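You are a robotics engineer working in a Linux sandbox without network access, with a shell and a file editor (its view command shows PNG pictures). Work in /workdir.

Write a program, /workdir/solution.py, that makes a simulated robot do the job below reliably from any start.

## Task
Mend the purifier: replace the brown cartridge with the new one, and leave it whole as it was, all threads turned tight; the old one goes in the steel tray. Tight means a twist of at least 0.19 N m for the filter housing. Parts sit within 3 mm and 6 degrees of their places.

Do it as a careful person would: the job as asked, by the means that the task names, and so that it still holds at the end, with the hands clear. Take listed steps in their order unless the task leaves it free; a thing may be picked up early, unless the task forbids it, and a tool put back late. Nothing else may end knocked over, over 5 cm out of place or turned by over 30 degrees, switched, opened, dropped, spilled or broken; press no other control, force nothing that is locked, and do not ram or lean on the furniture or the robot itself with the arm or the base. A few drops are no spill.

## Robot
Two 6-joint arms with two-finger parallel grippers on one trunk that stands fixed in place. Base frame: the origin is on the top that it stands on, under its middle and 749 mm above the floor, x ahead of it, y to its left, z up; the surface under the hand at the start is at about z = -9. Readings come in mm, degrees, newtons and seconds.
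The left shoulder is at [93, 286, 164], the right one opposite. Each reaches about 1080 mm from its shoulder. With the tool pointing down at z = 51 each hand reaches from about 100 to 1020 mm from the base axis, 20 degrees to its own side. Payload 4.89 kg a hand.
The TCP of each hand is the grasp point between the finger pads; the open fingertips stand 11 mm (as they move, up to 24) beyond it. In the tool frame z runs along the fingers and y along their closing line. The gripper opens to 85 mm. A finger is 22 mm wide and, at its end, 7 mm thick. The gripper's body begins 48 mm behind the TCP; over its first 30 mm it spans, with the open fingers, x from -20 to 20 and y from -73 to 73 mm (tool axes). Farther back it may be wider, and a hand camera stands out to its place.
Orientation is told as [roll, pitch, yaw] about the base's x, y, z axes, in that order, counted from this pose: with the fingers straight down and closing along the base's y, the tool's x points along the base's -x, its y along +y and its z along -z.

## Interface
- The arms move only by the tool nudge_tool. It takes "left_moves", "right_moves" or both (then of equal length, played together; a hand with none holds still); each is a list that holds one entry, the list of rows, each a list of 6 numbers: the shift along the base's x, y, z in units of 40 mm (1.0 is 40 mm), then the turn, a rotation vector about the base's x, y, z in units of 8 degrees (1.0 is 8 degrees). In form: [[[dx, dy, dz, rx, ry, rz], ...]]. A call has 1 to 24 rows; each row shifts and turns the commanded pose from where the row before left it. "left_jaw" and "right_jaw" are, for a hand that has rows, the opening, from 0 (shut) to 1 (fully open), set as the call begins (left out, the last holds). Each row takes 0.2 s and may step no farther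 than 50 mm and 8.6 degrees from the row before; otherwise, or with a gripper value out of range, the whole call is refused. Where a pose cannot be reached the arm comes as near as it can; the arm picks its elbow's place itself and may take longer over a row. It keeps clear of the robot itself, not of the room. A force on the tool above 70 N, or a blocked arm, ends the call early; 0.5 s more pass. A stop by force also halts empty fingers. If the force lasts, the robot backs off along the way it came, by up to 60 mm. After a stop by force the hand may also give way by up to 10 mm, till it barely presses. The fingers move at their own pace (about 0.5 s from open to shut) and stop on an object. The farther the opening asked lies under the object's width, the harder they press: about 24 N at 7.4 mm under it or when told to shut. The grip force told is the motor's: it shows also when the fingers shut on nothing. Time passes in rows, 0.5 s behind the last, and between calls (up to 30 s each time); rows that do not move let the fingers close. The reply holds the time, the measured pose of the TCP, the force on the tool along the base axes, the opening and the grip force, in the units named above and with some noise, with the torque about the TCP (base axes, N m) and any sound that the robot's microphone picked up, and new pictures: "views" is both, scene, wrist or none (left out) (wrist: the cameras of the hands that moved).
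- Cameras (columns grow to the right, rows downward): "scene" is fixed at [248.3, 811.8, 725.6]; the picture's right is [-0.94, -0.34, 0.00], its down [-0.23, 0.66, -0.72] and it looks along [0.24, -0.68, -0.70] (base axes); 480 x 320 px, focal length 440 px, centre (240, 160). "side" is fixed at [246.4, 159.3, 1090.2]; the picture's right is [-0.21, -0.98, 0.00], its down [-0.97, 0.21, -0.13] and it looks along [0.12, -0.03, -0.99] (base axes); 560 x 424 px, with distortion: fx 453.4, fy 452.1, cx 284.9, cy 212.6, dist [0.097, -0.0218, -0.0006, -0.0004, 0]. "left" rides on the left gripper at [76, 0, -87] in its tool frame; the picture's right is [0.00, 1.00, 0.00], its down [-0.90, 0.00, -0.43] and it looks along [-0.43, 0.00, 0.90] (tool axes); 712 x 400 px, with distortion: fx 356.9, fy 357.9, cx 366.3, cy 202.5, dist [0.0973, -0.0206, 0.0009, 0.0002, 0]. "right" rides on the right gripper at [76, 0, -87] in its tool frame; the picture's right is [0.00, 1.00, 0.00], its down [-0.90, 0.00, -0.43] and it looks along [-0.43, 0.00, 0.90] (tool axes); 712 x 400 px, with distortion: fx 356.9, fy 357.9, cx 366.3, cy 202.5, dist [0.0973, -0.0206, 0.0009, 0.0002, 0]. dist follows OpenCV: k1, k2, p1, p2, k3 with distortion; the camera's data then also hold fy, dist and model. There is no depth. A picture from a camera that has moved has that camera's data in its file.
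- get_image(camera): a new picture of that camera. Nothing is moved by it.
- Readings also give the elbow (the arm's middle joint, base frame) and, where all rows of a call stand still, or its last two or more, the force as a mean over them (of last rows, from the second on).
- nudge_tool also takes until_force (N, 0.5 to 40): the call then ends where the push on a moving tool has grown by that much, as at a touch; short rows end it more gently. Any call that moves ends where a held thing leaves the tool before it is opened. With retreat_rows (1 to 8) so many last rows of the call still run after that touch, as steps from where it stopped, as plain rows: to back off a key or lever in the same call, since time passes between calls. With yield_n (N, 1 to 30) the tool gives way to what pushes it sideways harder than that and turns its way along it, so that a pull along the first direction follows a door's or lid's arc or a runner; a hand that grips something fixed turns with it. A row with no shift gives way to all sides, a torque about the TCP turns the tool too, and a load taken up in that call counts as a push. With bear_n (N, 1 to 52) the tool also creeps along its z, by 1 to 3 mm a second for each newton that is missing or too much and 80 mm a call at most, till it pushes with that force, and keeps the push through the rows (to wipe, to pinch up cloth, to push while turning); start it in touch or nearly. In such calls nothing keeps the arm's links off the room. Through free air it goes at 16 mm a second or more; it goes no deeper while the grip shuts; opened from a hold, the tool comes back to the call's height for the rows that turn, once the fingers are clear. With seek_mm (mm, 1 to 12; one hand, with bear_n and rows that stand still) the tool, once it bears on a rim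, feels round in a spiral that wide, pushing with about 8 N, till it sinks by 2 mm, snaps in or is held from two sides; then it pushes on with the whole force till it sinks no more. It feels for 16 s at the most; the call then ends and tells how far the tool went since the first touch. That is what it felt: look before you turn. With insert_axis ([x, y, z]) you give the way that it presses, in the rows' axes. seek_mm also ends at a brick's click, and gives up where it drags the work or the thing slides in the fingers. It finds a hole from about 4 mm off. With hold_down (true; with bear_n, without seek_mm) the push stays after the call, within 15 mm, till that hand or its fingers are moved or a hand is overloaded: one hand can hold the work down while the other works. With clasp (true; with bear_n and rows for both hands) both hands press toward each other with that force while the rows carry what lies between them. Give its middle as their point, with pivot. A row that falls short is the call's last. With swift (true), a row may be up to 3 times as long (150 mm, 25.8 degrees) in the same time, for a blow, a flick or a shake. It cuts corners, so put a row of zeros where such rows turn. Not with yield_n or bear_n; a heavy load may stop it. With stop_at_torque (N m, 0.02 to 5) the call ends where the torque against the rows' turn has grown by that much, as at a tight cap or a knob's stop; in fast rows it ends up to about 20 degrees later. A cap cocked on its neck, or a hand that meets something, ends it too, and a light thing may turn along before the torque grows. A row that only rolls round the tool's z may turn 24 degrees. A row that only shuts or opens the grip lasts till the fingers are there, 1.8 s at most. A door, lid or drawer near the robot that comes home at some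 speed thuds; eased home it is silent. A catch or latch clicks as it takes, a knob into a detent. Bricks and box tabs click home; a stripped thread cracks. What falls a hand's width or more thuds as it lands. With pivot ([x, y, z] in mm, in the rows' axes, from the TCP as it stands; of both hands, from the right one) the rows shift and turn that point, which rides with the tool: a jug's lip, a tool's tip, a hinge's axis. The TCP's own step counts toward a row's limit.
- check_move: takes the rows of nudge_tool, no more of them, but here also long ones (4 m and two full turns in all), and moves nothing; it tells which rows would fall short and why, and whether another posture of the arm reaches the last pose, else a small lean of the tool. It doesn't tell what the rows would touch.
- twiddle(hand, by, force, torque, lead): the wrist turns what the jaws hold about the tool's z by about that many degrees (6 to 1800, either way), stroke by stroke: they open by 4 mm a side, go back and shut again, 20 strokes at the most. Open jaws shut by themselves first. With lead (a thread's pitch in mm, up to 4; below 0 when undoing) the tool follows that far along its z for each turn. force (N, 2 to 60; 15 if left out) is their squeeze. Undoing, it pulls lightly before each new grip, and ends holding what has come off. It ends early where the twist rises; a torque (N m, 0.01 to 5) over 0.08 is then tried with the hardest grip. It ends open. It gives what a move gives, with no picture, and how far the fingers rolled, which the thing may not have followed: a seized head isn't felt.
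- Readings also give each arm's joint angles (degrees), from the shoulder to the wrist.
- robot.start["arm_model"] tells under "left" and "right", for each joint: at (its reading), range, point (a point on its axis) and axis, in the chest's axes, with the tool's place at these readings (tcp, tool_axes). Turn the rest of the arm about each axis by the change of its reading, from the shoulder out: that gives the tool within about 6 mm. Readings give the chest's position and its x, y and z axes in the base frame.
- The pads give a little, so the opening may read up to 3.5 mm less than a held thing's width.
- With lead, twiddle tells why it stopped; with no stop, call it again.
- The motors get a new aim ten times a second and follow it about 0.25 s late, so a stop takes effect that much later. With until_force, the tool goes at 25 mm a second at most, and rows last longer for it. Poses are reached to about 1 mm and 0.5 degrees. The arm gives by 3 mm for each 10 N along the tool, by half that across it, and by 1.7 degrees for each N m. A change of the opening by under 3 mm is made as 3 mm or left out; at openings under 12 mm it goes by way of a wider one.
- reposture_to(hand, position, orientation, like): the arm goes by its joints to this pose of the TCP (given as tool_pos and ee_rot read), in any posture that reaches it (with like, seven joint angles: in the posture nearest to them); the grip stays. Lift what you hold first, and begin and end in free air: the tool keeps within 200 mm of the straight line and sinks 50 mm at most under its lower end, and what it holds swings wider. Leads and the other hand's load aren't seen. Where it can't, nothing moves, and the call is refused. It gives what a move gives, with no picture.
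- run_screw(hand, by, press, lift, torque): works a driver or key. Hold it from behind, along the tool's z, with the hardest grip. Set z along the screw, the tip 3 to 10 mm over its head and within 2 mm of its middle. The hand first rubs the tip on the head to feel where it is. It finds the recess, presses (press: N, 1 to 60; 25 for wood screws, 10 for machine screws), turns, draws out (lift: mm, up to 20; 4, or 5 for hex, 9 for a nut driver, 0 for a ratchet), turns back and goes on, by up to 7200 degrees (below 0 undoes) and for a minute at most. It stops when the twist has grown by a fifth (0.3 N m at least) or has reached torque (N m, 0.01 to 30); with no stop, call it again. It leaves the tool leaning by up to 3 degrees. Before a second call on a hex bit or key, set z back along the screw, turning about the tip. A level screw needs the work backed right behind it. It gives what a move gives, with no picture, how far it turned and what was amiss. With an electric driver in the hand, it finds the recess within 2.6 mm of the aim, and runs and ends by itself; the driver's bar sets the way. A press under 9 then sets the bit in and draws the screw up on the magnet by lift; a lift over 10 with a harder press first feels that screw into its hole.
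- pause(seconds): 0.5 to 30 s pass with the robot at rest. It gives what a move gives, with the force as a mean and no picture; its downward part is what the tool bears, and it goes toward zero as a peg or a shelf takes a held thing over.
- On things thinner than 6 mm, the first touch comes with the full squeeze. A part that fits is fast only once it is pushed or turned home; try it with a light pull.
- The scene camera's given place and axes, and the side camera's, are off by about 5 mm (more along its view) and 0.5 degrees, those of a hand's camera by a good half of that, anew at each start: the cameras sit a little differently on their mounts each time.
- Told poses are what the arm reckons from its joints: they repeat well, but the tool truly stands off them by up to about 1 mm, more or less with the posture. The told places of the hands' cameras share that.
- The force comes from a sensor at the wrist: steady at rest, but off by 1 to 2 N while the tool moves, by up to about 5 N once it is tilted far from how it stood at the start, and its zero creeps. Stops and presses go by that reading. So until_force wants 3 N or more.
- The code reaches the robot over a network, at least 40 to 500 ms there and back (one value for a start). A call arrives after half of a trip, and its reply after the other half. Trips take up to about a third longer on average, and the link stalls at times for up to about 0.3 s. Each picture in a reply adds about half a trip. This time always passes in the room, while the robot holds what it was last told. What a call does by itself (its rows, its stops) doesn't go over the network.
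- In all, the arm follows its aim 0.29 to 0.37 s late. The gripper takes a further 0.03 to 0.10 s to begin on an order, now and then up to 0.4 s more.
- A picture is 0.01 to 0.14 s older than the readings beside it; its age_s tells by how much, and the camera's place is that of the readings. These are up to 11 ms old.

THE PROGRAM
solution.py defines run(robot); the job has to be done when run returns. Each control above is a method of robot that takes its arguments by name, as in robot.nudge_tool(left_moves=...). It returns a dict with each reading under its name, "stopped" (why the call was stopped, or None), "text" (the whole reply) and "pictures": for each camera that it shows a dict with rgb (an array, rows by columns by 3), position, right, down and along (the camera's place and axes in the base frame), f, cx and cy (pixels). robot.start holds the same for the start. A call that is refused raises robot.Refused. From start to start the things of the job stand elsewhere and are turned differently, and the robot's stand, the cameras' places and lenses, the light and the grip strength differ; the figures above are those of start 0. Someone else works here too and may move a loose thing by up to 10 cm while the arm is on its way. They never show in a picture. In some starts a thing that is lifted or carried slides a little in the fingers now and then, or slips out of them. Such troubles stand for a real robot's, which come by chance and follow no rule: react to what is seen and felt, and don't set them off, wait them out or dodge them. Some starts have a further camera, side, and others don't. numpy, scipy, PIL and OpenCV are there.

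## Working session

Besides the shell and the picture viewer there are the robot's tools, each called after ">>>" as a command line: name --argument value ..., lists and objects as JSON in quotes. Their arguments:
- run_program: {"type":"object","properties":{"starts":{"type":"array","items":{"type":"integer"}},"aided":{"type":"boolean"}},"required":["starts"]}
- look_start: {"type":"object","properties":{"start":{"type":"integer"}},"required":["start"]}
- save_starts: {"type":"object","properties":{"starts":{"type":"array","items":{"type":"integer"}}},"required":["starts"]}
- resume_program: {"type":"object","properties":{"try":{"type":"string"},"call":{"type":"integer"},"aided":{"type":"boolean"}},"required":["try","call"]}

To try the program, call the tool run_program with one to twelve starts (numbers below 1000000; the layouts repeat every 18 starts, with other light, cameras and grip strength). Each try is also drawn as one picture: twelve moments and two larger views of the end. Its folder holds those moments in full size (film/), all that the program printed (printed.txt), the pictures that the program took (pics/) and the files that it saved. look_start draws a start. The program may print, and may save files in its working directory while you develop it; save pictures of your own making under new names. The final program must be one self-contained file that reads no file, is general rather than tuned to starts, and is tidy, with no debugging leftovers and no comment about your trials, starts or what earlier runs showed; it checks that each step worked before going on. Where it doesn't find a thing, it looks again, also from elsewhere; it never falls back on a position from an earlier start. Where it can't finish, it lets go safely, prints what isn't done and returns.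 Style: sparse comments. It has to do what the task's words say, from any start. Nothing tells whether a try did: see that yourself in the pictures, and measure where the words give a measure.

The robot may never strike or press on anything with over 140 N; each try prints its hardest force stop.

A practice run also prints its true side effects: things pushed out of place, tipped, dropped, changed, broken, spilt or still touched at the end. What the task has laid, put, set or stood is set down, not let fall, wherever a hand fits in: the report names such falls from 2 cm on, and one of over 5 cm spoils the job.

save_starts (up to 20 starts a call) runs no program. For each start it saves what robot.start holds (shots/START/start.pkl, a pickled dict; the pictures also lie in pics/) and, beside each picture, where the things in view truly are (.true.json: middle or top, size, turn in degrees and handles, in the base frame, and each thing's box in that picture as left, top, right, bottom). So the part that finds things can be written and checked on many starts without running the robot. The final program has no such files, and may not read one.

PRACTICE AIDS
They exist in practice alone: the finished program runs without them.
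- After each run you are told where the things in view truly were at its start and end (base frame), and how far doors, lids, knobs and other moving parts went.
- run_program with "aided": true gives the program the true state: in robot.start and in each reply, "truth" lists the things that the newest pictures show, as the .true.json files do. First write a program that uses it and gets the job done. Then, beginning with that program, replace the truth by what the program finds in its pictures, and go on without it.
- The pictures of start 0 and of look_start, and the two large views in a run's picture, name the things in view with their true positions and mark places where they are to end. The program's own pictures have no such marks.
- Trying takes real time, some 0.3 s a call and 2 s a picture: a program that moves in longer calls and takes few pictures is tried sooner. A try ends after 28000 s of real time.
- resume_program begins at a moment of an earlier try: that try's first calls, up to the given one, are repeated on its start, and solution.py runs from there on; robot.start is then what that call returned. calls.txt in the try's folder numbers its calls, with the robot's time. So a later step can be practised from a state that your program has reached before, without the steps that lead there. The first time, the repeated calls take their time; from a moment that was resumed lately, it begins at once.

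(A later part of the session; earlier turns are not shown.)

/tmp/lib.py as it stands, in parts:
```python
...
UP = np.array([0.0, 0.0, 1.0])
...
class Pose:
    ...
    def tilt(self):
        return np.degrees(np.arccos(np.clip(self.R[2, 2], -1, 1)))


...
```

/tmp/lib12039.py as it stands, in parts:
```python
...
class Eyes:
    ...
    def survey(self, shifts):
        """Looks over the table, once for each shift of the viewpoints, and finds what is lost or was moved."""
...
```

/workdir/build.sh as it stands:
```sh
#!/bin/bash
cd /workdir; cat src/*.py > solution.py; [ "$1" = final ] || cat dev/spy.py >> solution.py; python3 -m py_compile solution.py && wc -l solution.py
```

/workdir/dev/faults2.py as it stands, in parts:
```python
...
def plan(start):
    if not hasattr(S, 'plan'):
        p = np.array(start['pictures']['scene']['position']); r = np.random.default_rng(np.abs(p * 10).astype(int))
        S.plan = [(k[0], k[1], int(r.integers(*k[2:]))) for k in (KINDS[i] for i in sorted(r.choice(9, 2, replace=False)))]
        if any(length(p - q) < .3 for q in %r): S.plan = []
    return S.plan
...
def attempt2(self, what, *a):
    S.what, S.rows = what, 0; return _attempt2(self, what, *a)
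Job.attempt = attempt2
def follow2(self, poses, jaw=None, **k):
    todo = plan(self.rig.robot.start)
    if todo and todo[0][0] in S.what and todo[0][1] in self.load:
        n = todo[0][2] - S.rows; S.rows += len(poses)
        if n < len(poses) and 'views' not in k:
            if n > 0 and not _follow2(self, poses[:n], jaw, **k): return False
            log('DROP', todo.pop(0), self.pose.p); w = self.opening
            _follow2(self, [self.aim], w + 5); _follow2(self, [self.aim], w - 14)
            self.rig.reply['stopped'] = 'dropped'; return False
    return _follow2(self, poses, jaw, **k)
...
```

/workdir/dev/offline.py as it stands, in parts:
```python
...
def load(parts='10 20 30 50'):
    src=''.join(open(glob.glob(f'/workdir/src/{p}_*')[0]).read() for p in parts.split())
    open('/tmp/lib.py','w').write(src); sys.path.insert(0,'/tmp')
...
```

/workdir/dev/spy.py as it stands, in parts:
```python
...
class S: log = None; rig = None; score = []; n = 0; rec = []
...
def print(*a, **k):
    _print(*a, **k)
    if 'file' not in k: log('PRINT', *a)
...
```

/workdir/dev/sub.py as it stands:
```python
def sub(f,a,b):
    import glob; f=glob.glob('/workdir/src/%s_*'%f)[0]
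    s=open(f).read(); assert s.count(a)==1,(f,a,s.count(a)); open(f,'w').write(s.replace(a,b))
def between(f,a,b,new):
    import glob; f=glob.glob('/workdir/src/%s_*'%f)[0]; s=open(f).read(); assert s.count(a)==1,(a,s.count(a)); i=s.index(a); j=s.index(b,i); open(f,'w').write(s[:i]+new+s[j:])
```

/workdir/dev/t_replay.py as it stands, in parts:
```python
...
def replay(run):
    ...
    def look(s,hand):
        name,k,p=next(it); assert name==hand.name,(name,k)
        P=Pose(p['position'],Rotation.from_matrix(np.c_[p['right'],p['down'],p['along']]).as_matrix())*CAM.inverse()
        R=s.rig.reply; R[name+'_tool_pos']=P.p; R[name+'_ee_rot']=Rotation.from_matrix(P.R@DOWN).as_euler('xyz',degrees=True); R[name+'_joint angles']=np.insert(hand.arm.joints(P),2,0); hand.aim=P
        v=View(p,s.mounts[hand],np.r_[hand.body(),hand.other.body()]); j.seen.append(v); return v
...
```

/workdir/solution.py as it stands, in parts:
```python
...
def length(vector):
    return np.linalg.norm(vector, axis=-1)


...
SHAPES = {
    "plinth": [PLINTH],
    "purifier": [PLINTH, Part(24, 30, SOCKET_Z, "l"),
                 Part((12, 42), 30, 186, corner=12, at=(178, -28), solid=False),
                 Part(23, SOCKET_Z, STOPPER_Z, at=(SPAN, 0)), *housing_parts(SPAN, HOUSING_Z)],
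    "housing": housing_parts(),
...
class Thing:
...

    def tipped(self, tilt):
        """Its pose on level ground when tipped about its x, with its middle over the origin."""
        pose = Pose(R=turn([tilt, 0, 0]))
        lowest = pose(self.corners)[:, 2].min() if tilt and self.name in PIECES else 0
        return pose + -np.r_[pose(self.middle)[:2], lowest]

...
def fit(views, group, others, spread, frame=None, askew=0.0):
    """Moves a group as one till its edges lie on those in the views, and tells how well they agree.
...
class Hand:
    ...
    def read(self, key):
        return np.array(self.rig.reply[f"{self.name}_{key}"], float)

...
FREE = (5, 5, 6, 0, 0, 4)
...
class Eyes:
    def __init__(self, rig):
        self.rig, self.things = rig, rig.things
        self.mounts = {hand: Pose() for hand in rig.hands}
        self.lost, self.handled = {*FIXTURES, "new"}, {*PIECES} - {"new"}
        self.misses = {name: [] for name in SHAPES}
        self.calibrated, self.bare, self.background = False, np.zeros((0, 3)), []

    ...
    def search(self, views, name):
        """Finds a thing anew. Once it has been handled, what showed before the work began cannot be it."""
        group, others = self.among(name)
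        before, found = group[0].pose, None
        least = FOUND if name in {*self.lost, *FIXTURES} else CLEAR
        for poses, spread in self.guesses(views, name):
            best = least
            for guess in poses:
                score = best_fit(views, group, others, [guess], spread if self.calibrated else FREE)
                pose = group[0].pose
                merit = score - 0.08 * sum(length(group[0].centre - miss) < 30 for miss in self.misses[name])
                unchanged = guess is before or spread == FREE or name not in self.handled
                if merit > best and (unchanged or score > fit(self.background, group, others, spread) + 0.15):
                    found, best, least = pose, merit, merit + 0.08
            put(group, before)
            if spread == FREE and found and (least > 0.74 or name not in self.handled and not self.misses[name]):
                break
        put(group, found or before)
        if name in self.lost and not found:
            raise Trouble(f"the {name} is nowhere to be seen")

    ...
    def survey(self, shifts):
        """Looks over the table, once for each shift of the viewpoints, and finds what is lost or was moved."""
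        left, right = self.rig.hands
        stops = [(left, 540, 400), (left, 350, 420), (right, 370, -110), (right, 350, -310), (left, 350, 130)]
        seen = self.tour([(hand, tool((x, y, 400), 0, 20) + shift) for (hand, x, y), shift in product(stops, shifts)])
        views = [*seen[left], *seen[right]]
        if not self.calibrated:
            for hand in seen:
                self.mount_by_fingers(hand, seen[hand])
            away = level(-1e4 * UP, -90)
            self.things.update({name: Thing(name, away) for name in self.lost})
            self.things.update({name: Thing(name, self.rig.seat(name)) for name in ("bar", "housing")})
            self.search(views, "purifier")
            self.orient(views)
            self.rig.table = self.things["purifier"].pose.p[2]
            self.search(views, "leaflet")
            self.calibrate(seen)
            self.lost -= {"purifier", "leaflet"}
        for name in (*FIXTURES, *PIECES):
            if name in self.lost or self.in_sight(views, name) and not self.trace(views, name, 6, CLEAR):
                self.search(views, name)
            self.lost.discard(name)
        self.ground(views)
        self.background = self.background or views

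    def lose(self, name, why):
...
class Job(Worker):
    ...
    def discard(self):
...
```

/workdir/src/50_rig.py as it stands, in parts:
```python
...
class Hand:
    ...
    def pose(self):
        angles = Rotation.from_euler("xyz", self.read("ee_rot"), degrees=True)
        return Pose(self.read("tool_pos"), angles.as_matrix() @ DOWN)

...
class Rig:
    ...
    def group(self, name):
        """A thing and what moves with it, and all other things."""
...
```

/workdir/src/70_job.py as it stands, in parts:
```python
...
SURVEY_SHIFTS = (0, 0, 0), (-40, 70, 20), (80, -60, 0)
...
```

>>> run_program --starts '[3003,3004,3005,3006,3007,3008,3009,3010,3011,3012,3013,3015]'

```text
start 3003: the program ran to its end; ended at 578 s after 253 calls; force stops 0; side effects: none; picture: runs/051_start3003/film.png
truly, at the start (base frame, mm): purifier base middle [297.0, 32.0, 87.0], turned -151.0 degrees; new cartridge middle [403.0, 270.0, 47.0], turned -4.0 degrees; carbon block middle [279.0, 23.0, 79.0], turned -151.0 degrees; guard cage middle [362.0, 69.0, 83.0], turned -151.0 degrees; guard cage middle [279.0, 23.0, 83.0], turned -151.0 degrees; locking bar middle [321.0, 46.0, 158.0], turned -151.0 degrees; filter housing middle [362.0, 69.0, 92.0], turned -151.0 degrees; filter housing middle [279.0, 23.0, 92.0], turned -151.0 degrees; brown cartridge middle [362.0, 69.0, 79.0], turned -151.0 degrees; scrap top [184.0, -267.0, -2.0], turned -69.0 degrees; purifier leaflet middle [549.0, -43.0, 127.0], turned -104.0 degrees; peg stand middle [440.0, 259.0, 7.0], turned -78.0 degrees
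truly, at the end (base frame, mm): purifier base middle [297.0, 33.0, 87.0], turned -151.0 degrees; new cartridge middle [362.0, 70.0, 79.0], turned -125.0 degrees; carbon block middle [279.0, 23.0, 79.0], turned -151.0 degrees; guard cage middle [362.0, 70.0, 83.0], turned -143.0 degrees; guard cage middle [279.0, 23.0, 83.0], turned -151.0 degrees; locking bar middle [321.0, 46.0, 158.0], turned -151.0 degrees; filter housing middle [362.0, 70.0, 92.0], turned -64.0 degrees; filter housing middle [279.0, 23.0, 92.0], turned -151.0 degrees; brown cartridge middle [185.0, -267.0, 39.0], turned -59.0 degrees; scrap top [184.0, -267.0, -2.0], turned -69.0 degrees; peg stand middle [440.0, 259.0, 7.0], turned -78.0 degrees
The cartridge is replaced and the purifier is closed.

start 3004: the program ran to its end; ended at 621 s after 287 calls; force stops 0; side effects: none; picture: runs/051_start3004/film.png
truly, at the start (base frame, mm): purifier base middle [276.0, 199.0, 91.0], turned -52.0 degrees; new cartridge middle [356.0, 434.0, 51.0], turned 161.0 degrees; carbon block middle [289.0, 183.0, 83.0], turned -52.0 degrees; guard cage middle [230.0, 257.0, 87.0], turned -52.0 degrees; guard cage middle [289.0, 183.0, 87.0], turned -52.0 degrees; locking bar middle [259.0, 220.0, 162.0], turned -52.0 degrees; filter housing middle [230.0, 257.0, 96.0], turned -52.0 degrees; filter housing middle [289.0, 183.0, 96.0], turned -52.0 degrees; brown cartridge middle [230.0, 257.0, 83.0], turned -52.0 degrees; scrap top [269.0, -185.0, 2.0], turned -89.0 degrees; peg stand middle [312.0, 420.0, 11.0], turned -104.0 degrees; purifier leaflet middle [536.0, 83.0, 131.0], turned -84.0 degrees; steel tray middle [269.0, -185.0, 18.0], turned -89.0 degrees
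truly, at the end (base frame, mm): purifier base middle [276.0, 199.0, 91.0], turned -51.0 degrees; new cartridge middle [229.0, 258.0, 83.0], turned 55.0 degrees; carbon block middle [288.0, 184.0, 83.0], turned -51.0 degrees; guard cage middle [229.0, 257.0, 87.0], turned -51.0 degrees; guard cage middle [288.0, 184.0, 87.0], turned -51.0 degrees; locking bar middle [258.0, 220.0, 162.0], turned -51.0 degrees; filter housing middle [229.0, 258.0, 96.0], turned -67.0 degrees; filter housing middle [288.0, 184.0, 96.0], turned -51.0 degrees; brown cartridge middle [269.0, -186.0, 43.0], turned -90.0 degrees; scrap top [269.0, -185.0, 2.0], turned -89.0 degrees; peg stand middle [312.0, 420.0, 11.0], turned -104.0 degrees
The cartridge is replaced and the purifier is closed.

start 3005: the program ran to its end; ended at 669 s after 285 calls; force stops 0; side effects: none; picture: runs/051_start3005/film.png
truly, at the start (base frame, mm): purifier base middle [264.0, 209.0, 91.0], turned -80.0 degrees; new cartridge middle [215.0, 534.0, 17.0], turned -125.0 degrees; carbon block middle [268.0, 190.0, 83.0], turned -80.0 degrees; guard cage middle [252.0, 283.0, 87.0], turned -80.0 degrees; guard cage middle [268.0, 190.0, 87.0], turned -80.0 degrees; locking bar middle [260.0, 236.0, 162.0], turned -80.0 degrees; filter housing middle [252.0, 283.0, 96.0], turned -80.0 degrees; filter housing middle [268.0, 190.0, 96.0], turned -80.0 degrees; brown cartridge middle [252.0, 283.0, 83.0], turned -80.0 degrees; scrap top [286.0, -119.0, 2.0], turned -119.0 degrees; purifier leaflet middle [586.0, 74.0, 131.0], turned -81.0 degrees; peg stand middle [321.0, 447.0, 11.0], turned -88.0 degrees; steel tray middle [286.0, -119.0, 18.0], turned -119.0 degrees
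truly, at the end (base frame, mm): purifier base middle [264.0, 209.0, 91.0], turned -80.0 degrees; new cartridge middle [251.0, 284.0, 83.0], turned -96.0 degrees; carbon block middle [267.0, 190.0, 83.0], turned -80.0 degrees; guard cage middle [251.0, 283.0, 87.0], turned -82.0 degrees; guard cage middle [267.0, 190.0, 87.0], turned -80.0 degrees; locking bar middle [259.0, 236.0, 162.0], turned -80.0 degrees; filter housing middle [251.0, 283.0, 96.0], turned -83.0 degrees; filter housing middle [267.0, 190.0, 96.0], turned -80.0 degrees; brown cartridge middle [286.0, -119.0, 44.0], turned -58.0 degrees; scrap top [286.0, -119.0, 2.0], turned -119.0 degrees; peg stand middle [321.0, 447.0, 11.0], turned -88.0 degrees
The cartridge is replaced and the purifier is closed.

start 3006: the program ran to its end; ended at 634 s after 274 calls; force stops 0; side effects: none; picture: runs/051_start3006/film.png
truly, at the start (base frame, mm): purifier base middle [337.0, 112.0, 88.0], turned -135.0 degrees; new cartridge middle [382.0, 400.0, 48.0], turned 5.0 degrees; carbon block middle [322.0, 98.0, 80.0], turned -135.0 degrees; guard cage middle [390.0, 165.0, 84.0], turned -135.0 degrees; guard cage middle [322.0, 98.0, 84.0], turned -135.0 degrees; locking bar middle [356.0, 131.0, 159.0], turned -135.0 degrees; filter housing middle [390.0, 165.0, 93.0], turned -135.0 degrees; filter housing middle [322.0, 98.0, 93.0], turned -135.0 degrees; brown cartridge middle [390.0, 165.0, 80.0], turned -135.0 degrees; scrap top [281.0, -192.0, -1.0], turned -83.0 degrees; purifier leaflet middle [586.0, 60.0, 127.0], turned -103.0 degrees; peg stand middle [398.0, 379.0, 8.0], turned -130.0 degrees; steel tray middle [281.0, -192.0, 15.0], turned -83.0 degrees
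truly, at the end (base frame, mm): purifier base middle [335.0, 110.0, 88.0], turned -135.0 degrees; new cartridge middle [389.0, 162.0, 80.0], turned -135.0 degrees; carbon block middle [322.0, 96.0, 80.0], turned -135.0 degrees; guard cage middle [388.0, 161.0, 84.0], turned -127.0 degrees; guard cage middle [322.0, 96.0, 84.0], turned -135.0 degrees; locking bar middle [355.0, 129.0, 159.0], turned -136.0 degrees; filter housing middle [389.0, 162.0, 93.0], turned -86.0 degrees; filter housing middle [321.0, 96.0, 93.0], turned -135.0 degrees; brown cartridge middle [279.0, -192.0, 40.0], turned -117.0 degrees; scrap top [281.0, -192.0, -1.0], turned -83.0 degrees; peg stand middle [398.0, 379.0, 8.0], turned -130.0 degrees
Trying to put the new cartridge in: stopped in row 8 (left hand): the held thing left the tool; the commanded pose is now the measured one
The cartridge is replaced and the purifier is closed.

start 3007: the program ran to its end; ended at 866 s after 304 calls; force stops 0; side effects: none; picture: runs/051_start3007/film.png
truly, at the start (base frame, mm): purifier base middle [236.0, 114.0, 90.0], turned -90.0 degrees; new cartridge middle [298.0, 413.0, 15.0], turned 128.0 degrees; carbon block middle [236.0, 94.0, 82.0], turned -90.0 degrees; guard cage middle [235.0, 189.0, 86.0], turned -90.0 degrees; guard cage middle [236.0, 94.0, 86.0], turned -90.0 degrees; locking bar middle [236.0, 142.0, 161.0], turned -90.0 degrees; filter housing middle [235.0, 189.0, 95.0], turned -90.0 degrees; filter housing middle [236.0, 94.0, 95.0], turned -90.0 degrees; brown cartridge middle [235.0, 189.0, 82.0], turned -90.0 degrees; scrap top [312.0, -238.0, 1.0], turned -78.0 degrees; purifier leaflet middle [493.0, 6.0, 130.0], turned -80.0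 degrees
truly, at the end (base frame, mm): purifier base middle [236.0, 114.0, 90.0], turned -90.0 degrees; new cartridge middle [309.0, 421.0, 15.0], turned 127.0 degrees; carbon block middle [236.0, 94.0, 82.0], turned -90.0 degrees; guard cage middle [235.0, 189.0, 86.0], turned -90.0 degrees; guard cage middle [236.0, 94.0, 86.0], turned -90.0 degrees; locking bar middle [236.0, 142.0, 161.0], turned -90.0 degrees; filter housing middle [235.0, 189.0, 95.0], turned -90.0 degrees; filter housing middle [236.0, 94.0, 95.0], turned -90.0 degrees; brown cartridge middle [235.0, 189.0, 82.0], turned -90.0 degrees; scrap top [312.0, -238.0, 1.0], turned -78.0 degrees
Trying to stand the new cartridge up: the new is not in the fingers
Trying to stand the new cartridge up: the new is nowhere to be seen
Trying to stand the new cartridge up: the new is nowhere to be seen
Trying to stand the new cartridge up: the new is nowhere to be seen
Trying to stand the new cartridge up: the new is not where it was
Trying to stand the new cartridge up: the new is not where it was
Trying to stand the new cartridge up: the new is not where it was
Trying to stand the new cartridge up: the new is not where it was
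Trying to stand the new cartridge up: the new is not where it was
Trying to stand the new cartridge up: the new is nowhere to be seen
Not done: stand the new cartridge up, take the locking bar off, unscrew the housing, draw the stopper, take the cage off, put the brown cartridge in the tray, put the new cartridge in, put the cage back, press the stopper home, screw the housing tight, put the locking bar back, take the hands away

start 3008: the program ran to its end; ended at 606 s after 255 calls; force stops 0; side effects: none; picture: runs/051_start3008/film.png
truly, at the start (base frame, mm): purifier base middle [271.0, 115.0, 91.0], turned -55.0 degrees; new cartridge middle [371.0, 389.0, 51.0], turned 109.0 degrees; carbon block middle [282.0, 98.0, 83.0], turned -55.0 degrees; guard cage middle [227.0, 176.0, 87.0], turned -55.0 degrees; guard cage middle [282.0, 98.0, 87.0], turned -55.0 degrees; locking bar middle [255.0, 137.0, 162.0], turned -55.0 degrees; filter housing middle [227.0, 176.0, 96.0], turned -55.0 degrees; filter housing middle [282.0, 98.0, 96.0], turned -55.0 degrees; brown cartridge middle [227.0, 176.0, 83.0], turned -55.0 degrees; scrap top [347.0, -154.0, 2.0], turned -66.0 degrees; purifier leaflet middle [571.0, 52.0, 130.0], turned -95.0 degrees; peg stand middle [336.0, 398.0, 11.0], turned -76.0 degrees; steel tray middle [347.0, -154.0, 18.0], turned -66.0 degrees
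truly, at the end (base frame, mm): purifier base middle [270.0, 114.0, 91.0], turned -55.0 degrees; new cartridge middle [227.0, 176.0, 83.0], turned 53.0 degrees; carbon block middle [282.0, 98.0, 83.0], turned -55.0 degrees; guard cage middle [228.0, 176.0, 87.0], turned -56.0 degrees; guard cage middle [282.0, 98.0, 87.0], turned -55.0 degrees; locking bar middle [255.0, 137.0, 162.0], turned -55.0 degrees; filter housing middle [227.0, 176.0, 96.0], turned -7.0 degrees; filter housing middle [282.0, 98.0, 96.0], turned -55.0 degrees; brown cartridge middle [346.0, -156.0, 43.0], turned -90.0 degrees; scrap top [347.0, -154.0, 2.0], turned -66.0 degrees; peg stand middle [336.0, 398.0, 11.0], turned -76.0 degrees
The cartridge is replaced and the purifier is closed.

start 3009: the program ran to its end; ended at 677 s after 291 calls; force stops 0; side effects: none; picture: runs/051_start3009/film.png
truly, at the start (base frame, mm): purifier base middle [279.0, 186.0, 84.0], turned -99.0 degrees; new cartridge middle [358.0, 367.0, 10.0], turned 42.0 degrees; carbon block middle [276.0, 166.0, 76.0], turned -99.0 degrees; guard cage middle [290.0, 260.0, 80.0], turned -99.0 degrees; guard cage middle [276.0, 166.0, 80.0], turned -99.0 degrees; locking bar middle [283.0, 213.0, 155.0], turned -99.0 degrees; filter housing middle [290.0, 260.0, 89.0], turned -99.0 degrees; filter housing middle [276.0, 166.0, 89.0], turned -99.0 degrees; brown cartridge middle [290.0, 260.0, 76.0], turned -99.0 degrees; scrap top [398.0, -145.0, -5.0], turned -119.0 degrees; steel tray middle [398.0, -145.0, 11.0], turned -119.0 degrees; peg stand middle [286.0, 474.0, 4.0], turned -108.0 degrees
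truly, at the end (base frame, mm): purifier base middle [279.0, 187.0, 84.0], turned -99.0 degrees; new cartridge middle [291.0, 261.0, 76.0], turned 66.0 degrees; carbon block middle [276.0, 167.0, 76.0], turned -99.0 degrees; guard cage middle [291.0, 261.0, 80.0], turned -99.0 degrees; guard cage middle [276.0, 167.0, 80.0], turned -99.0 degrees; locking bar middle [282.0, 214.0, 155.0], turned -99.0 degrees; filter housing middle [290.0, 261.0, 89.0], turned 15.0 degrees; filter housing middle [276.0, 167.0, 89.0], turned -99.0 degrees; brown cartridge middle [398.0, -147.0, 37.0], turned -91.0 degrees; scrap top [398.0, -145.0, -5.0], turned -119.0 degrees; purifier leaflet middle [569.0, 184.0, 124.0], turned -79.0 degrees
The cartridge is replaced and the purifier is closed.

start 3010: the program ran to its end; ended at 757 s after 310 calls; force stops 0; side effects: none; picture: runs/051_start3010/film.png
truly, at the start (base frame, mm): purifier base middle [318.0, 14.0, 93.0], turned -115.0 degrees; new cartridge middle [268.0, 454.0, 19.0], turned -18.0 degrees; carbon block middle [309.0, -5.0, 85.0], turned -115.0 degrees; guard cage middle [349.0, 82.0, 89.0], turned -115.0 degrees; guard cage middle [309.0, -5.0, 89.0], turned -115.0 degrees; locking bar middle [329.0, 38.0, 163.0], turned -115.0 degrees; filter housing middle [349.0, 82.0, 98.0], turned -115.0 degrees; filter housing middle [309.0, -5.0, 98.0], turned -115.0 degrees; brown cartridge middle [349.0, 82.0, 85.0], turned -115.0 degrees; scrap top [251.0, -293.0, 4.0], turned -119.0 degrees; purifier leaflet middle [553.0, -55.0, 132.0], turned -86.0 degrees; peg stand middle [356.0, 292.0, 13.0], turned -113.0 degrees
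truly, at the end (base frame, mm): purifier base middle [317.0, 14.0, 93.0], turned -115.0 degrees; new cartridge middle [349.0, 82.0, 85.0], turned 112.0 degrees; carbon block middle [309.0, -4.0, 85.0], turned -115.0 degrees; guard cage middle [349.0, 82.0, 89.0], turned -118.0 degrees; guard cage middle [309.0, -4.0, 89.0], turned -115.0 degrees; locking bar middle [328.0, 38.0, 163.0], turned -115.0 degrees; filter housing middle [349.0, 82.0, 98.0], turned -118.0 degrees; filter housing middle [309.0, -4.0, 98.0], turned -115.0 degrees; brown cartridge middle [270.0, -304.0, 45.0], turned 151.0 degrees; scrap top [251.0, -293.0, 4.0], turned -119.0 degrees; peg stand middle [356.0, 290.0, 13.0], turned -114.0 degrees
Trying to stand the new cartridge up: stopped in row 6 (left hand): the held thing left the tool; the commanded pose is now the measured one
The cartridge is replaced and the purifier is closed.

start 3011: the program ran to its end; ended at 615 s after 248 calls; force stops 0; side effects: none; picture: runs/051_start3011/film.png
truly, at the start (base frame, mm): purifier base middle [254.0, 82.0, 89.0], turned -89.0 degrees; new cartridge middle [358.0, 315.0, 50.0], turned 160.0 degrees; carbon block middle [254.0, 62.0, 81.0], turned -89.0 degrees; guard cage middle [252.0, 157.0, 85.0], turned -89.0 degrees; guard cage middle [254.0, 62.0, 85.0], turned -89.0 degrees; locking bar middle [253.0, 109.0, 160.0], turned -89.0 degrees; filter housing middle [252.0, 157.0, 95.0], turned -89.0 degrees; filter housing middle [254.0, 62.0, 95.0], turned -89.0 degrees; brown cartridge middle [252.0, 157.0, 81.0], turned -89.0 degrees; scrap top [217.0, -210.0, 0.0], turned -74.0 degrees; purifier leaflet middle [543.0, 48.0, 129.0], turned -114.0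 degrees; peg stand middle [388.0, 351.0, 9.0], turned -86.0 degrees
truly, at the end (base frame, mm): purifier base middle [253.0, 84.0, 89.0], turned -89.0 degrees; new cartridge middle [252.0, 159.0, 81.0], turned 101.0 degrees; carbon block middle [254.0, 64.0, 81.0], turned -89.0 degrees; guard cage middle [253.0, 159.0, 85.0], turned -88.0 degrees; guard cage middle [254.0, 64.0, 85.0], turned -89.0 degrees; locking bar middle [253.0, 111.0, 160.0], turned -90.0 degrees; filter housing middle [252.0, 159.0, 95.0], turned -92.0 degrees; filter housing middle [254.0, 64.0, 95.0], turned -89.0 degrees; brown cartridge middle [229.0, -174.0, 42.0], turned -144.0 degrees; scrap top [217.0, -210.0, 0.0], turned -74.0 degrees; peg stand middle [388.0, 351.0, 9.0], turned -86.0 degrees
The cartridge is replaced and the purifier is closed.

start 3012: the program ran to its end; ended at 687 s after 291 calls; force stops 0; side effects: none; picture: runs/051_start3012/film.png
truly, at the start (base frame, mm): purifier base middle [271.0, 19.0, 91.0], turned -102.0 degrees; new cartridge middle [198.0, 248.0, 17.0], turned 131.0 degrees; carbon block middle [267.0, 0.0, 84.0], turned -102.0 degrees; guard cage middle [288.0, 92.0, 88.0], turned -102.0 degrees; guard cage middle [267.0, 0.0, 88.0], turned -102.0 degrees; locking bar middle [277.0, 46.0, 162.0], turned -102.0 degrees; filter housing middle [288.0, 92.0, 97.0], turned -102.0 degrees; filter housing middle [267.0, 0.0, 97.0], turned -102.0 degrees; brown cartridge middle [288.0, 92.0, 84.0], turned -102.0 degrees; scrap top [174.0, -256.0, 3.0], turned -118.0 degrees; purifier leaflet middle [480.0, -138.0, 131.0], turned -87.0 degrees; peg stand middle [309.0, 316.0, 12.0], turned -112.0 degrees
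truly, at the end (base frame, mm): purifier base middle [271.0, 20.0, 91.0], turned -102.0 degrees; new cartridge middle [287.0, 92.0, 84.0], turned -58.0 degrees; carbon block middle [267.0, 0.0, 84.0], turned -102.0 degrees; guard cage middle [287.0, 93.0, 88.0], turned -101.0 degrees; guard cage middle [267.0, 0.0, 88.0], turned -102.0 degrees; locking bar middle [277.0, 47.0, 162.0], turned -102.0 degrees; filter housing middle [287.0, 93.0, 97.0], turned -143.0 degrees; filter housing middle [267.0, 0.0, 97.0], turned -102.0 degrees; brown cartridge middle [209.0, -239.0, 44.0], turned -65.0 degrees; scrap top [174.0, -256.0, 3.0], turned -118.0 degrees; purifier leaflet middle [480.0, -138.0, 131.0], turned -87.0 degrees; peg stand middle [309.0, 316.0, 12.0], turned -112.0 degrees
The cartridge is replaced and the purifier is closed.

start 3013: the program ran to its end; ended at 652 s after 272 calls; force stops 0; side effects: none; picture: runs/051_start3013/film.png
truly, at the start (base frame, mm): purifier base middle [251.0, 51.0, 89.0], turned -69.0 degrees; new cartridge middle [187.0, 473.0, 15.0], turned 25.0 degrees; carbon block middle [258.0, 33.0, 81.0], turned -69.0 degrees; guard cage middle [224.0, 121.0, 85.0], turned -69.0 degrees; guard cage middle [258.0, 33.0, 85.0], turned -69.0 degrees; locking bar middle [241.0, 77.0, 160.0], turned -69.0 degrees; filter housing middle [224.0, 121.0, 95.0], turned -69.0 degrees; filter housing middle [258.0, 33.0, 95.0], turned -69.0 degrees; brown cartridge middle [224.0, 121.0, 81.0], turned -69.0 degrees; scrap top [256.0, -213.0, 0.0], turned -42.0 degrees; purifier leaflet middle [492.0, 202.0, 129.0], turned -76.0 degrees; steel tray middle [256.0, -213.0, 16.0], turned -42.0 degrees
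truly, at the end (base frame, mm): purifier base middle [251.0, 52.0, 89.0], turned -69.0 degrees; new cartridge middle [225.0, 121.0, 81.0], turned -71.0 degrees; carbon block middle [258.0, 33.0, 81.0], turned -69.0 degrees; guard cage middle [225.0, 122.0, 85.0], turned -69.0 degrees; guard cage middle [258.0, 33.0, 85.0], turned -69.0 degrees; locking bar middle [241.0, 78.0, 160.0], turned -68.0 degrees; filter housing middle [224.0, 122.0, 95.0], turned -104.0 degrees; filter housing middle [258.0, 33.0, 95.0], turned -69.0 degrees; brown cartridge middle [271.0, -198.0, 42.0], turned -149.0 degrees; scrap top [256.0, -213.0, 0.0], turned -42.0 degrees; purifier leaflet middle [492.0, 202.0, 129.0], turned -76.0 degrees
The cartridge is replaced and the purifier is closed.

start 3015: the program ran to its end; ended at 756 s after 294 calls; force stops 0; side effects: none; picture: runs/051_start3015/film.png
truly, at the start (base frame, mm): purifier base middle [214.0, 94.0, 90.0], turned -127.0 degrees; new cartridge middle [259.0, 297.0, 16.0], turned -58.0 degrees; carbon block middle [202.0, 78.0, 82.0], turned -127.0 degrees; guard cage middle [259.0, 155.0, 86.0], turned -127.0 degrees; guard cage middle [202.0, 78.0, 86.0], turned -127.0 degrees; locking bar middle [230.0, 117.0, 161.0], turned -127.0 degrees; filter housing middle [259.0, 155.0, 95.0], turned -127.0 degrees; filter housing middle [202.0, 78.0, 95.0], turned -127.0 degrees; brown cartridge middle [259.0, 155.0, 82.0], turned -127.0 degrees; scrap top [301.0, -197.0, 1.0], turned -76.0 degrees; purifier leaflet middle [540.0, 176.0, 130.0], turned -83.0 degrees; peg stand middle [334.0, 397.0, 10.0], turned -86.0 degrees; steel tray middle [301.0, -197.0, 17.0], turned -76.0 degrees
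truly, at the end (base frame, mm): purifier base middle [214.0, 95.0, 90.0], turned -126.0 degrees; new cartridge middle [259.0, 156.0, 82.0], turned 67.0 degrees; carbon block middle [202.0, 79.0, 82.0], turned -126.0 degrees; guard cage middle [259.0, 156.0, 86.0], turned -125.0 degrees; guard cage middle [202.0, 79.0, 86.0], turned -126.0 degrees; locking bar middle [230.0, 117.0, 161.0], turned -126.0 degrees; filter housing middle [258.0, 155.0, 95.0], turned -75.0 degrees; filter housing middle [202.0, 79.0, 95.0], turned -126.0 degrees; brown cartridge middle [305.0, -197.0, 43.0], turned -91.0 degrees; scrap top [301.0, -197.0, 1.0], turned -76.0 degrees; purifier leaflet middle [540.0, 176.0, 130.0], turned -83.0 degrees; peg stand middle [334.0, 397.0, 10.0], turned -86.0 degrees
Trying to put the locking bar back: the bar is not where it was
The cartridge is replaced and the purifier is closed.
```

```bash
cd /workdir && cp solution.py dev/solution_051.py; cat dev/t_replay.py; cat dev/t_margin.py; python3 - <<E
import json,glob
for f in sorted(glob.glob('/workdir/runs/051_start3007/pics/*.json'))[4:42]:
    d=json.load(open(f)); print(f.split('/')[-1][:-5],[round(x) for x in d['position']],end='; ')
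E
```

```text
"replays the first survey of a final-build run from its pics"
from rec import *
import json,time
def pictures(run):
    for f in sorted(glob.glob(f'/workdir/runs/{run}/pics/*.png')):
        b=os.path.basename(f)
        if not b.startswith('000'): yield b[4:-4],int(b[:3]),dict(json.load(open(f[:-4]+'.json')),rgb=cv2.imread(f)[...,::-1].copy())
CAM=Pose((76,0,-87),Rotation.from_matrix(np.c_[[0,1,0],[-.903,0,-.43],[-.43,0,.903]]).as_matrix())
def replay(run):
    r=Rob(); r.start=dict(pickle.load(open('/workdir/shots/43/start.pkl','rb'))); j=Job(r); it=pictures(run); j.seen=[]
    def look(s,hand):
        name,k,p=next(it); assert name==hand.name,(name,k)
        P=Pose(p['position'],Rotation.from_matrix(np.c_[p['right'],p['down'],p['along']]).as_matrix())*CAM.inverse()
        R=s.rig.reply; R[name+'_tool_pos']=P.p; R[name+'_ee_rot']=Rotation.from_matrix(P.R@DOWN).as_euler('xyz',degrees=True); R[name+'_joint angles']=np.insert(hand.arm.joints(P),2,0); hand.aim=P
        v=View(p,s.mounts[hand],np.r_[hand.body(),hand.other.body()]); j.seen.append(v); return v
    Eyes.look=look; Hand.go=lambda *a,**k:None
    j.eyes.survey(SURVEY_SHIFTS[:1]); return j
if __name__=='__main__':
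    bf=LIB.best_fit
    def best(views,group,others,poses,spread,*a,**k):
        r=bf(views,group,others,poses,spread,*a,**k)
        if len(poses)>1 and group[0].name!='fingers': print('  ',group[0].name,len(poses),spread,'%.2f'%r,group[0].pose.p,'tilt %.0f'%group[0].pose.tilt())
        return r
    LIB.best_fit=best
    for run_ in sys.argv[1:]:
        j=replay(run_); print(run_,{n:(t.centre.round().tolist(),round(t.pose.tilt())) for n,t in j.things.items() if n in('new','stand','tray')})
"true and best false scores of the first survey"
from t_replay import *
bf=LIB.best_fit; C=[]
def best(views,group,others,poses,spread,*a,**k):
    r=bf(views,group,others,poses,spread,*a,**k)
    if sys._getframe(1).f_code.co_name=='search': C.append((group[0].name,r,group[0].centre,group[0].pose.tilt()))
    return r
LIB.best_fit=best; ft=LIB.fit; PL=[]
def fit2(v,g,*a,**k):
    r=ft(v,g,*a,**k)
    if g[0].name=='plinth': PL.append('%.2f'%r)
    return r
LIB.fit=fit2
for run_ in sys.argv[1:]:
    C.clear(); PL.clear(); out=[PL]
    try: j=replay(run_)
    except Exception as e: print(run_,'EXC',repr(e)); continue
    for n in ('stand','tray','new'):
        c=j.things[n].centre; a=max(s for m,s,p,t in C if m==n and length(p-c)<30); b,p=max([(s,p) for m,s,p,t in C if m==n and length(p-c)>40],key=first,default=(0,c))
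        out.append('%s %.2f/%.2f'%(n[:3],a,b)+(' %d,%d'%tuple(c[:2]) if n in('stand','new') else '')+(' !(%d,%d)'%tuple(p[:2]) if a-b<.12 else ''))
    print(run_[9:],int(run_[9:])%18,*out,sep=' | ',flush=True)
002_left [498, 400, 508]; 005_left [308, 419, 508]; 007_right [327, -110, 508]; 010_right [307, -310, 507]; 012_left [308, 130, 508]; 015_left [234, 216, 325]; 017_left [169, 178, 325]; 022_left [236, 64, 325]; 031_left [361, 462, 192]; 035_left [323, 431, 142]; 046_left [498, 399, 508]; 048_left [309, 420, 508]; 051_right [328, -110, 507]; 053_right [306, -310, 507]; 056_left [308, 129, 509]; 059_left [498, 400, 508]; 061_left [458, 469, 528]; 063_left [309, 419, 509]; 065_left [268, 490, 528]; 068_right [327, -110, 507]; 070_right [287, -40, 527]; 072_right [308, -310, 507]; 075_right [268, -239, 527]; 077_left [308, 130, 509]; 079_left [268, 199, 527]; 082_left [499, 400, 508]; 084_left [458, 469, 528]; 086_left [308, 419, 508]; 088_left [269, 490, 528]; 090_right [327, -110, 507]; 093_right [287, -40, 527]; 095_right [308, -311, 507]; 097_right [267, -240, 527]; 099_left [307, 129, 508]; 102_left [269, 199, 529]; 105_left [498, 399, 508]; 107_left [459, 470, 528]; 109_left [578, 339, 508]; 
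```

View /workdir/runs/051_start3007/film.png

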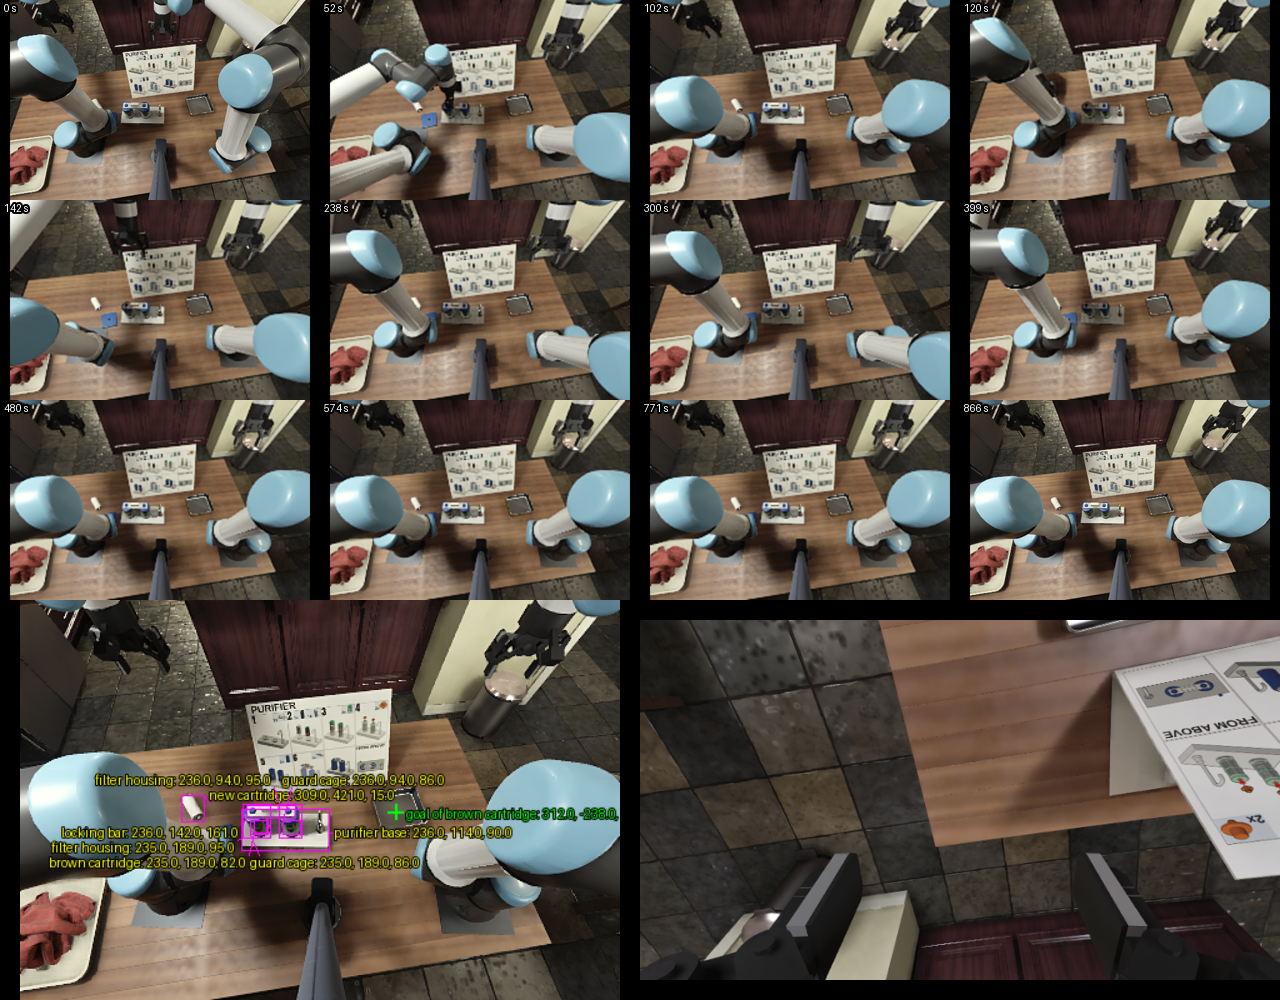

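```bash
cd /workdir/dev && cat > t_3007.py <<'E'
from t_replay import *
j=replay('051_start3007'); e=j.eyes; L=j.rig.left
print('first', j.things['new'].centre)
e.look(L); e.look(L)
start=j.things['new'].pose
axis=start.R[:,2]*np.sign(start.R[0,2])
j.things['new'].pose=start+(25*axis+35*UP); e.handled.add('new'); e.lost.add('new')
bf,ft=LIB.best_fit,LIB.fit
def best(views,group,others,poses,spread,*a,**k):
    r=bf(views,group,others,poses,spread,*a,**k); best.last=(r,group[0].centre); return r
def fit2(v,g,*a,**k):
    r=ft(v,g,*a,**k)
    if v is e.background and fit2.n<8: fit2.n+=1; print('  now %.2f at'%best.last[0],best.last[1],'| background %.2f at'%r,g[0].centre)
    return r
fit2.n=0
LIB.best_fit,LIB.fit=best,fit2
try: e.survey(SURVEY_SHIFTS[:1]); print('found',j.things['new'].centre,j.things['new'].pose.tilt())
except Trouble as t: print(t)
E
timeout 560 python3 t_3007.py
```

```text
first [299.3 414.1  16.6]
  now 0.79 at [309.6 421.8  16.7] | background 0.77 at [299.3 414.1  16.6]
  now 0.78 at [309.6 421.8  16.7] | background 0.77 at [299.3 414.1  16.6]
  now 0.79 at [309.6 421.7  16.7] | background 0.77 at [299.3 414.1  16.6]
  now 0.79 at [309.6 421.8  16.7] | background 0.77 at [299.3 414.1  16.6]
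  now 0.79 at [309.7 421.7  16.7] | background 0.77 at [299.3 414.1  16.6]
  now 0.79 at [309.6 421.9  16.3] | background 0.77 at [299.3 414.6  15.4]
  now 0.80 at [309.8 422.   16.3] | background 0.77 at [299.3 414.6  15.4]
  now 0.79 at [309.8 422.   16.3] | background 0.77 at [299.3 414.6  15.4]
the new is nowhere to be seen
```

```bash
cd /workdir/dev && python3 - <<'E'
from sub import *
sub(60,'''        self.misses = {name: [] for name in SHAPES}
''','''        self.misses, self.origins = {name: [] for name in SHAPES}, {name: [] for name in SHAPES}
''')
sub(60,'''        """Finds a thing anew. Once it has been handled, what showed before the work began cannot be it."""''',
'''        """Finds a thing anew. Once it has been handled, what showed elsewhere before the work began cannot be it."""''')
sub(60,'''                merit = score - 0.08 * sum(length(group[0].centre - miss) < 30 for miss in self.misses[name])
                unchanged = guess is before or spread == FREE or name not in self.handled
                if merit > best and (unchanged or score > fit(self.background, group, others, spread) + 0.15):
''','''                merit = score - 0.08 * group[0].near(self.misses[name], 30)
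                expected = guess is before or spread == FREE or group[0].near(self.origins[name], 50)
                if merit > best and (expected or name not in self.handled
                                     or score > fit(self.background, group, others, spread) + 0.15):
''')
sub(60,'''            self.lost.discard(name)
''','''            self.lost.discard(name)
            if not self.background or name not in self.handled:
                self.origins[name].append(self.things[name].centre)
''')
sub(20,'''    def tipped(self, tilt):
''','''    def near(self, places, reach):
        """How many of the places lie within reach of its middle."""
        return sum(length(self.centre - place) < reach for place in places)

    def tipped(self, tilt):
''')
E
timeout 560 python3 t_3007.py
sed -e "s/^KINDS = .*/KINDS = [('stand the new','new',4,12),('bar off','bar',4,8),('unscrew','housing',6,27),('cage off','cage',5,20),('brown','old',3,7),('new cartridge in','new',3,7),('cage back','cage',4,16),('tight','housing',4,16),('bar back','bar',3,8)]/" -e "s/sorted(r.choice(9, 2, replace=False))/sorted(r.choice(9, 3, replace=False))/" faults2.py > faults3.py
python3 - <<'E'
s=open('/workdir/dev/faults3.py').read()
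s=s.replace("    S.what, S.rows = what, 0; return","    todo = plan(self.rig.robot.start)\n    if todo and 'stand the new' == todo[0][0] and 'bar off' in what: todo.pop(0)\n    S.what, S.rows = what, 0; return")
open('/workdir/dev/faults3.py','w').write(s)
E
cd /workdir && ./build.sh && python3 dev/faults3.py && python3 - <<'E'
import pickle, solution as s, glob
for f in glob.glob('shots/*/start.pkl')[:3]:
    if hasattr(s.S,'plan'): del s.S.plan
    print(s.plan(pickle.load(open(f,'rb'))))
E
tail -22 solution.py | head -12
```

```text
first [299.3 414.1  16.6]
found [309.6 421.8  16.7] 89.99999999238163
1585 solution.py
[('unscrew', 'housing', 12), ('brown', 'old', 5), ('cage back', 'cage', 5)]
[('cage off', 'cage', 8), ('cage back', 'cage', 9), ('bar back', 'bar', 4)]
[('bar off', 'bar', 6), ('brown', 'old', 4), ('cage back', 'cage', 13)]
    if not hasattr(S, 'plan'):
        p = np.array(start['pictures']['scene']['position']); r = np.random.default_rng(np.abs(p * 10).astype(int))
        S.plan = [(k[0], k[1], int(r.integers(*k[2:]))) for k in (KINDS[i] for i in sorted(r.choice(9, 3, replace=False)))]
        if any(length(p - q) < .3 for q in []): S.plan = []
    return S.plan
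_follow2, _attempt2 = Hand.follow, Job.attempt
def attempt2(self, what, *a):
    todo = plan(self.rig.robot.start)
    if todo and 'stand the new' == todo[0][0] and 'bar off' in what: todo.pop(0)
    S.what, S.rows = what, 0; return _attempt2(self, what, *a)
Job.attempt = attempt2
def follow2(self, poses, jaw=None, **k):
```

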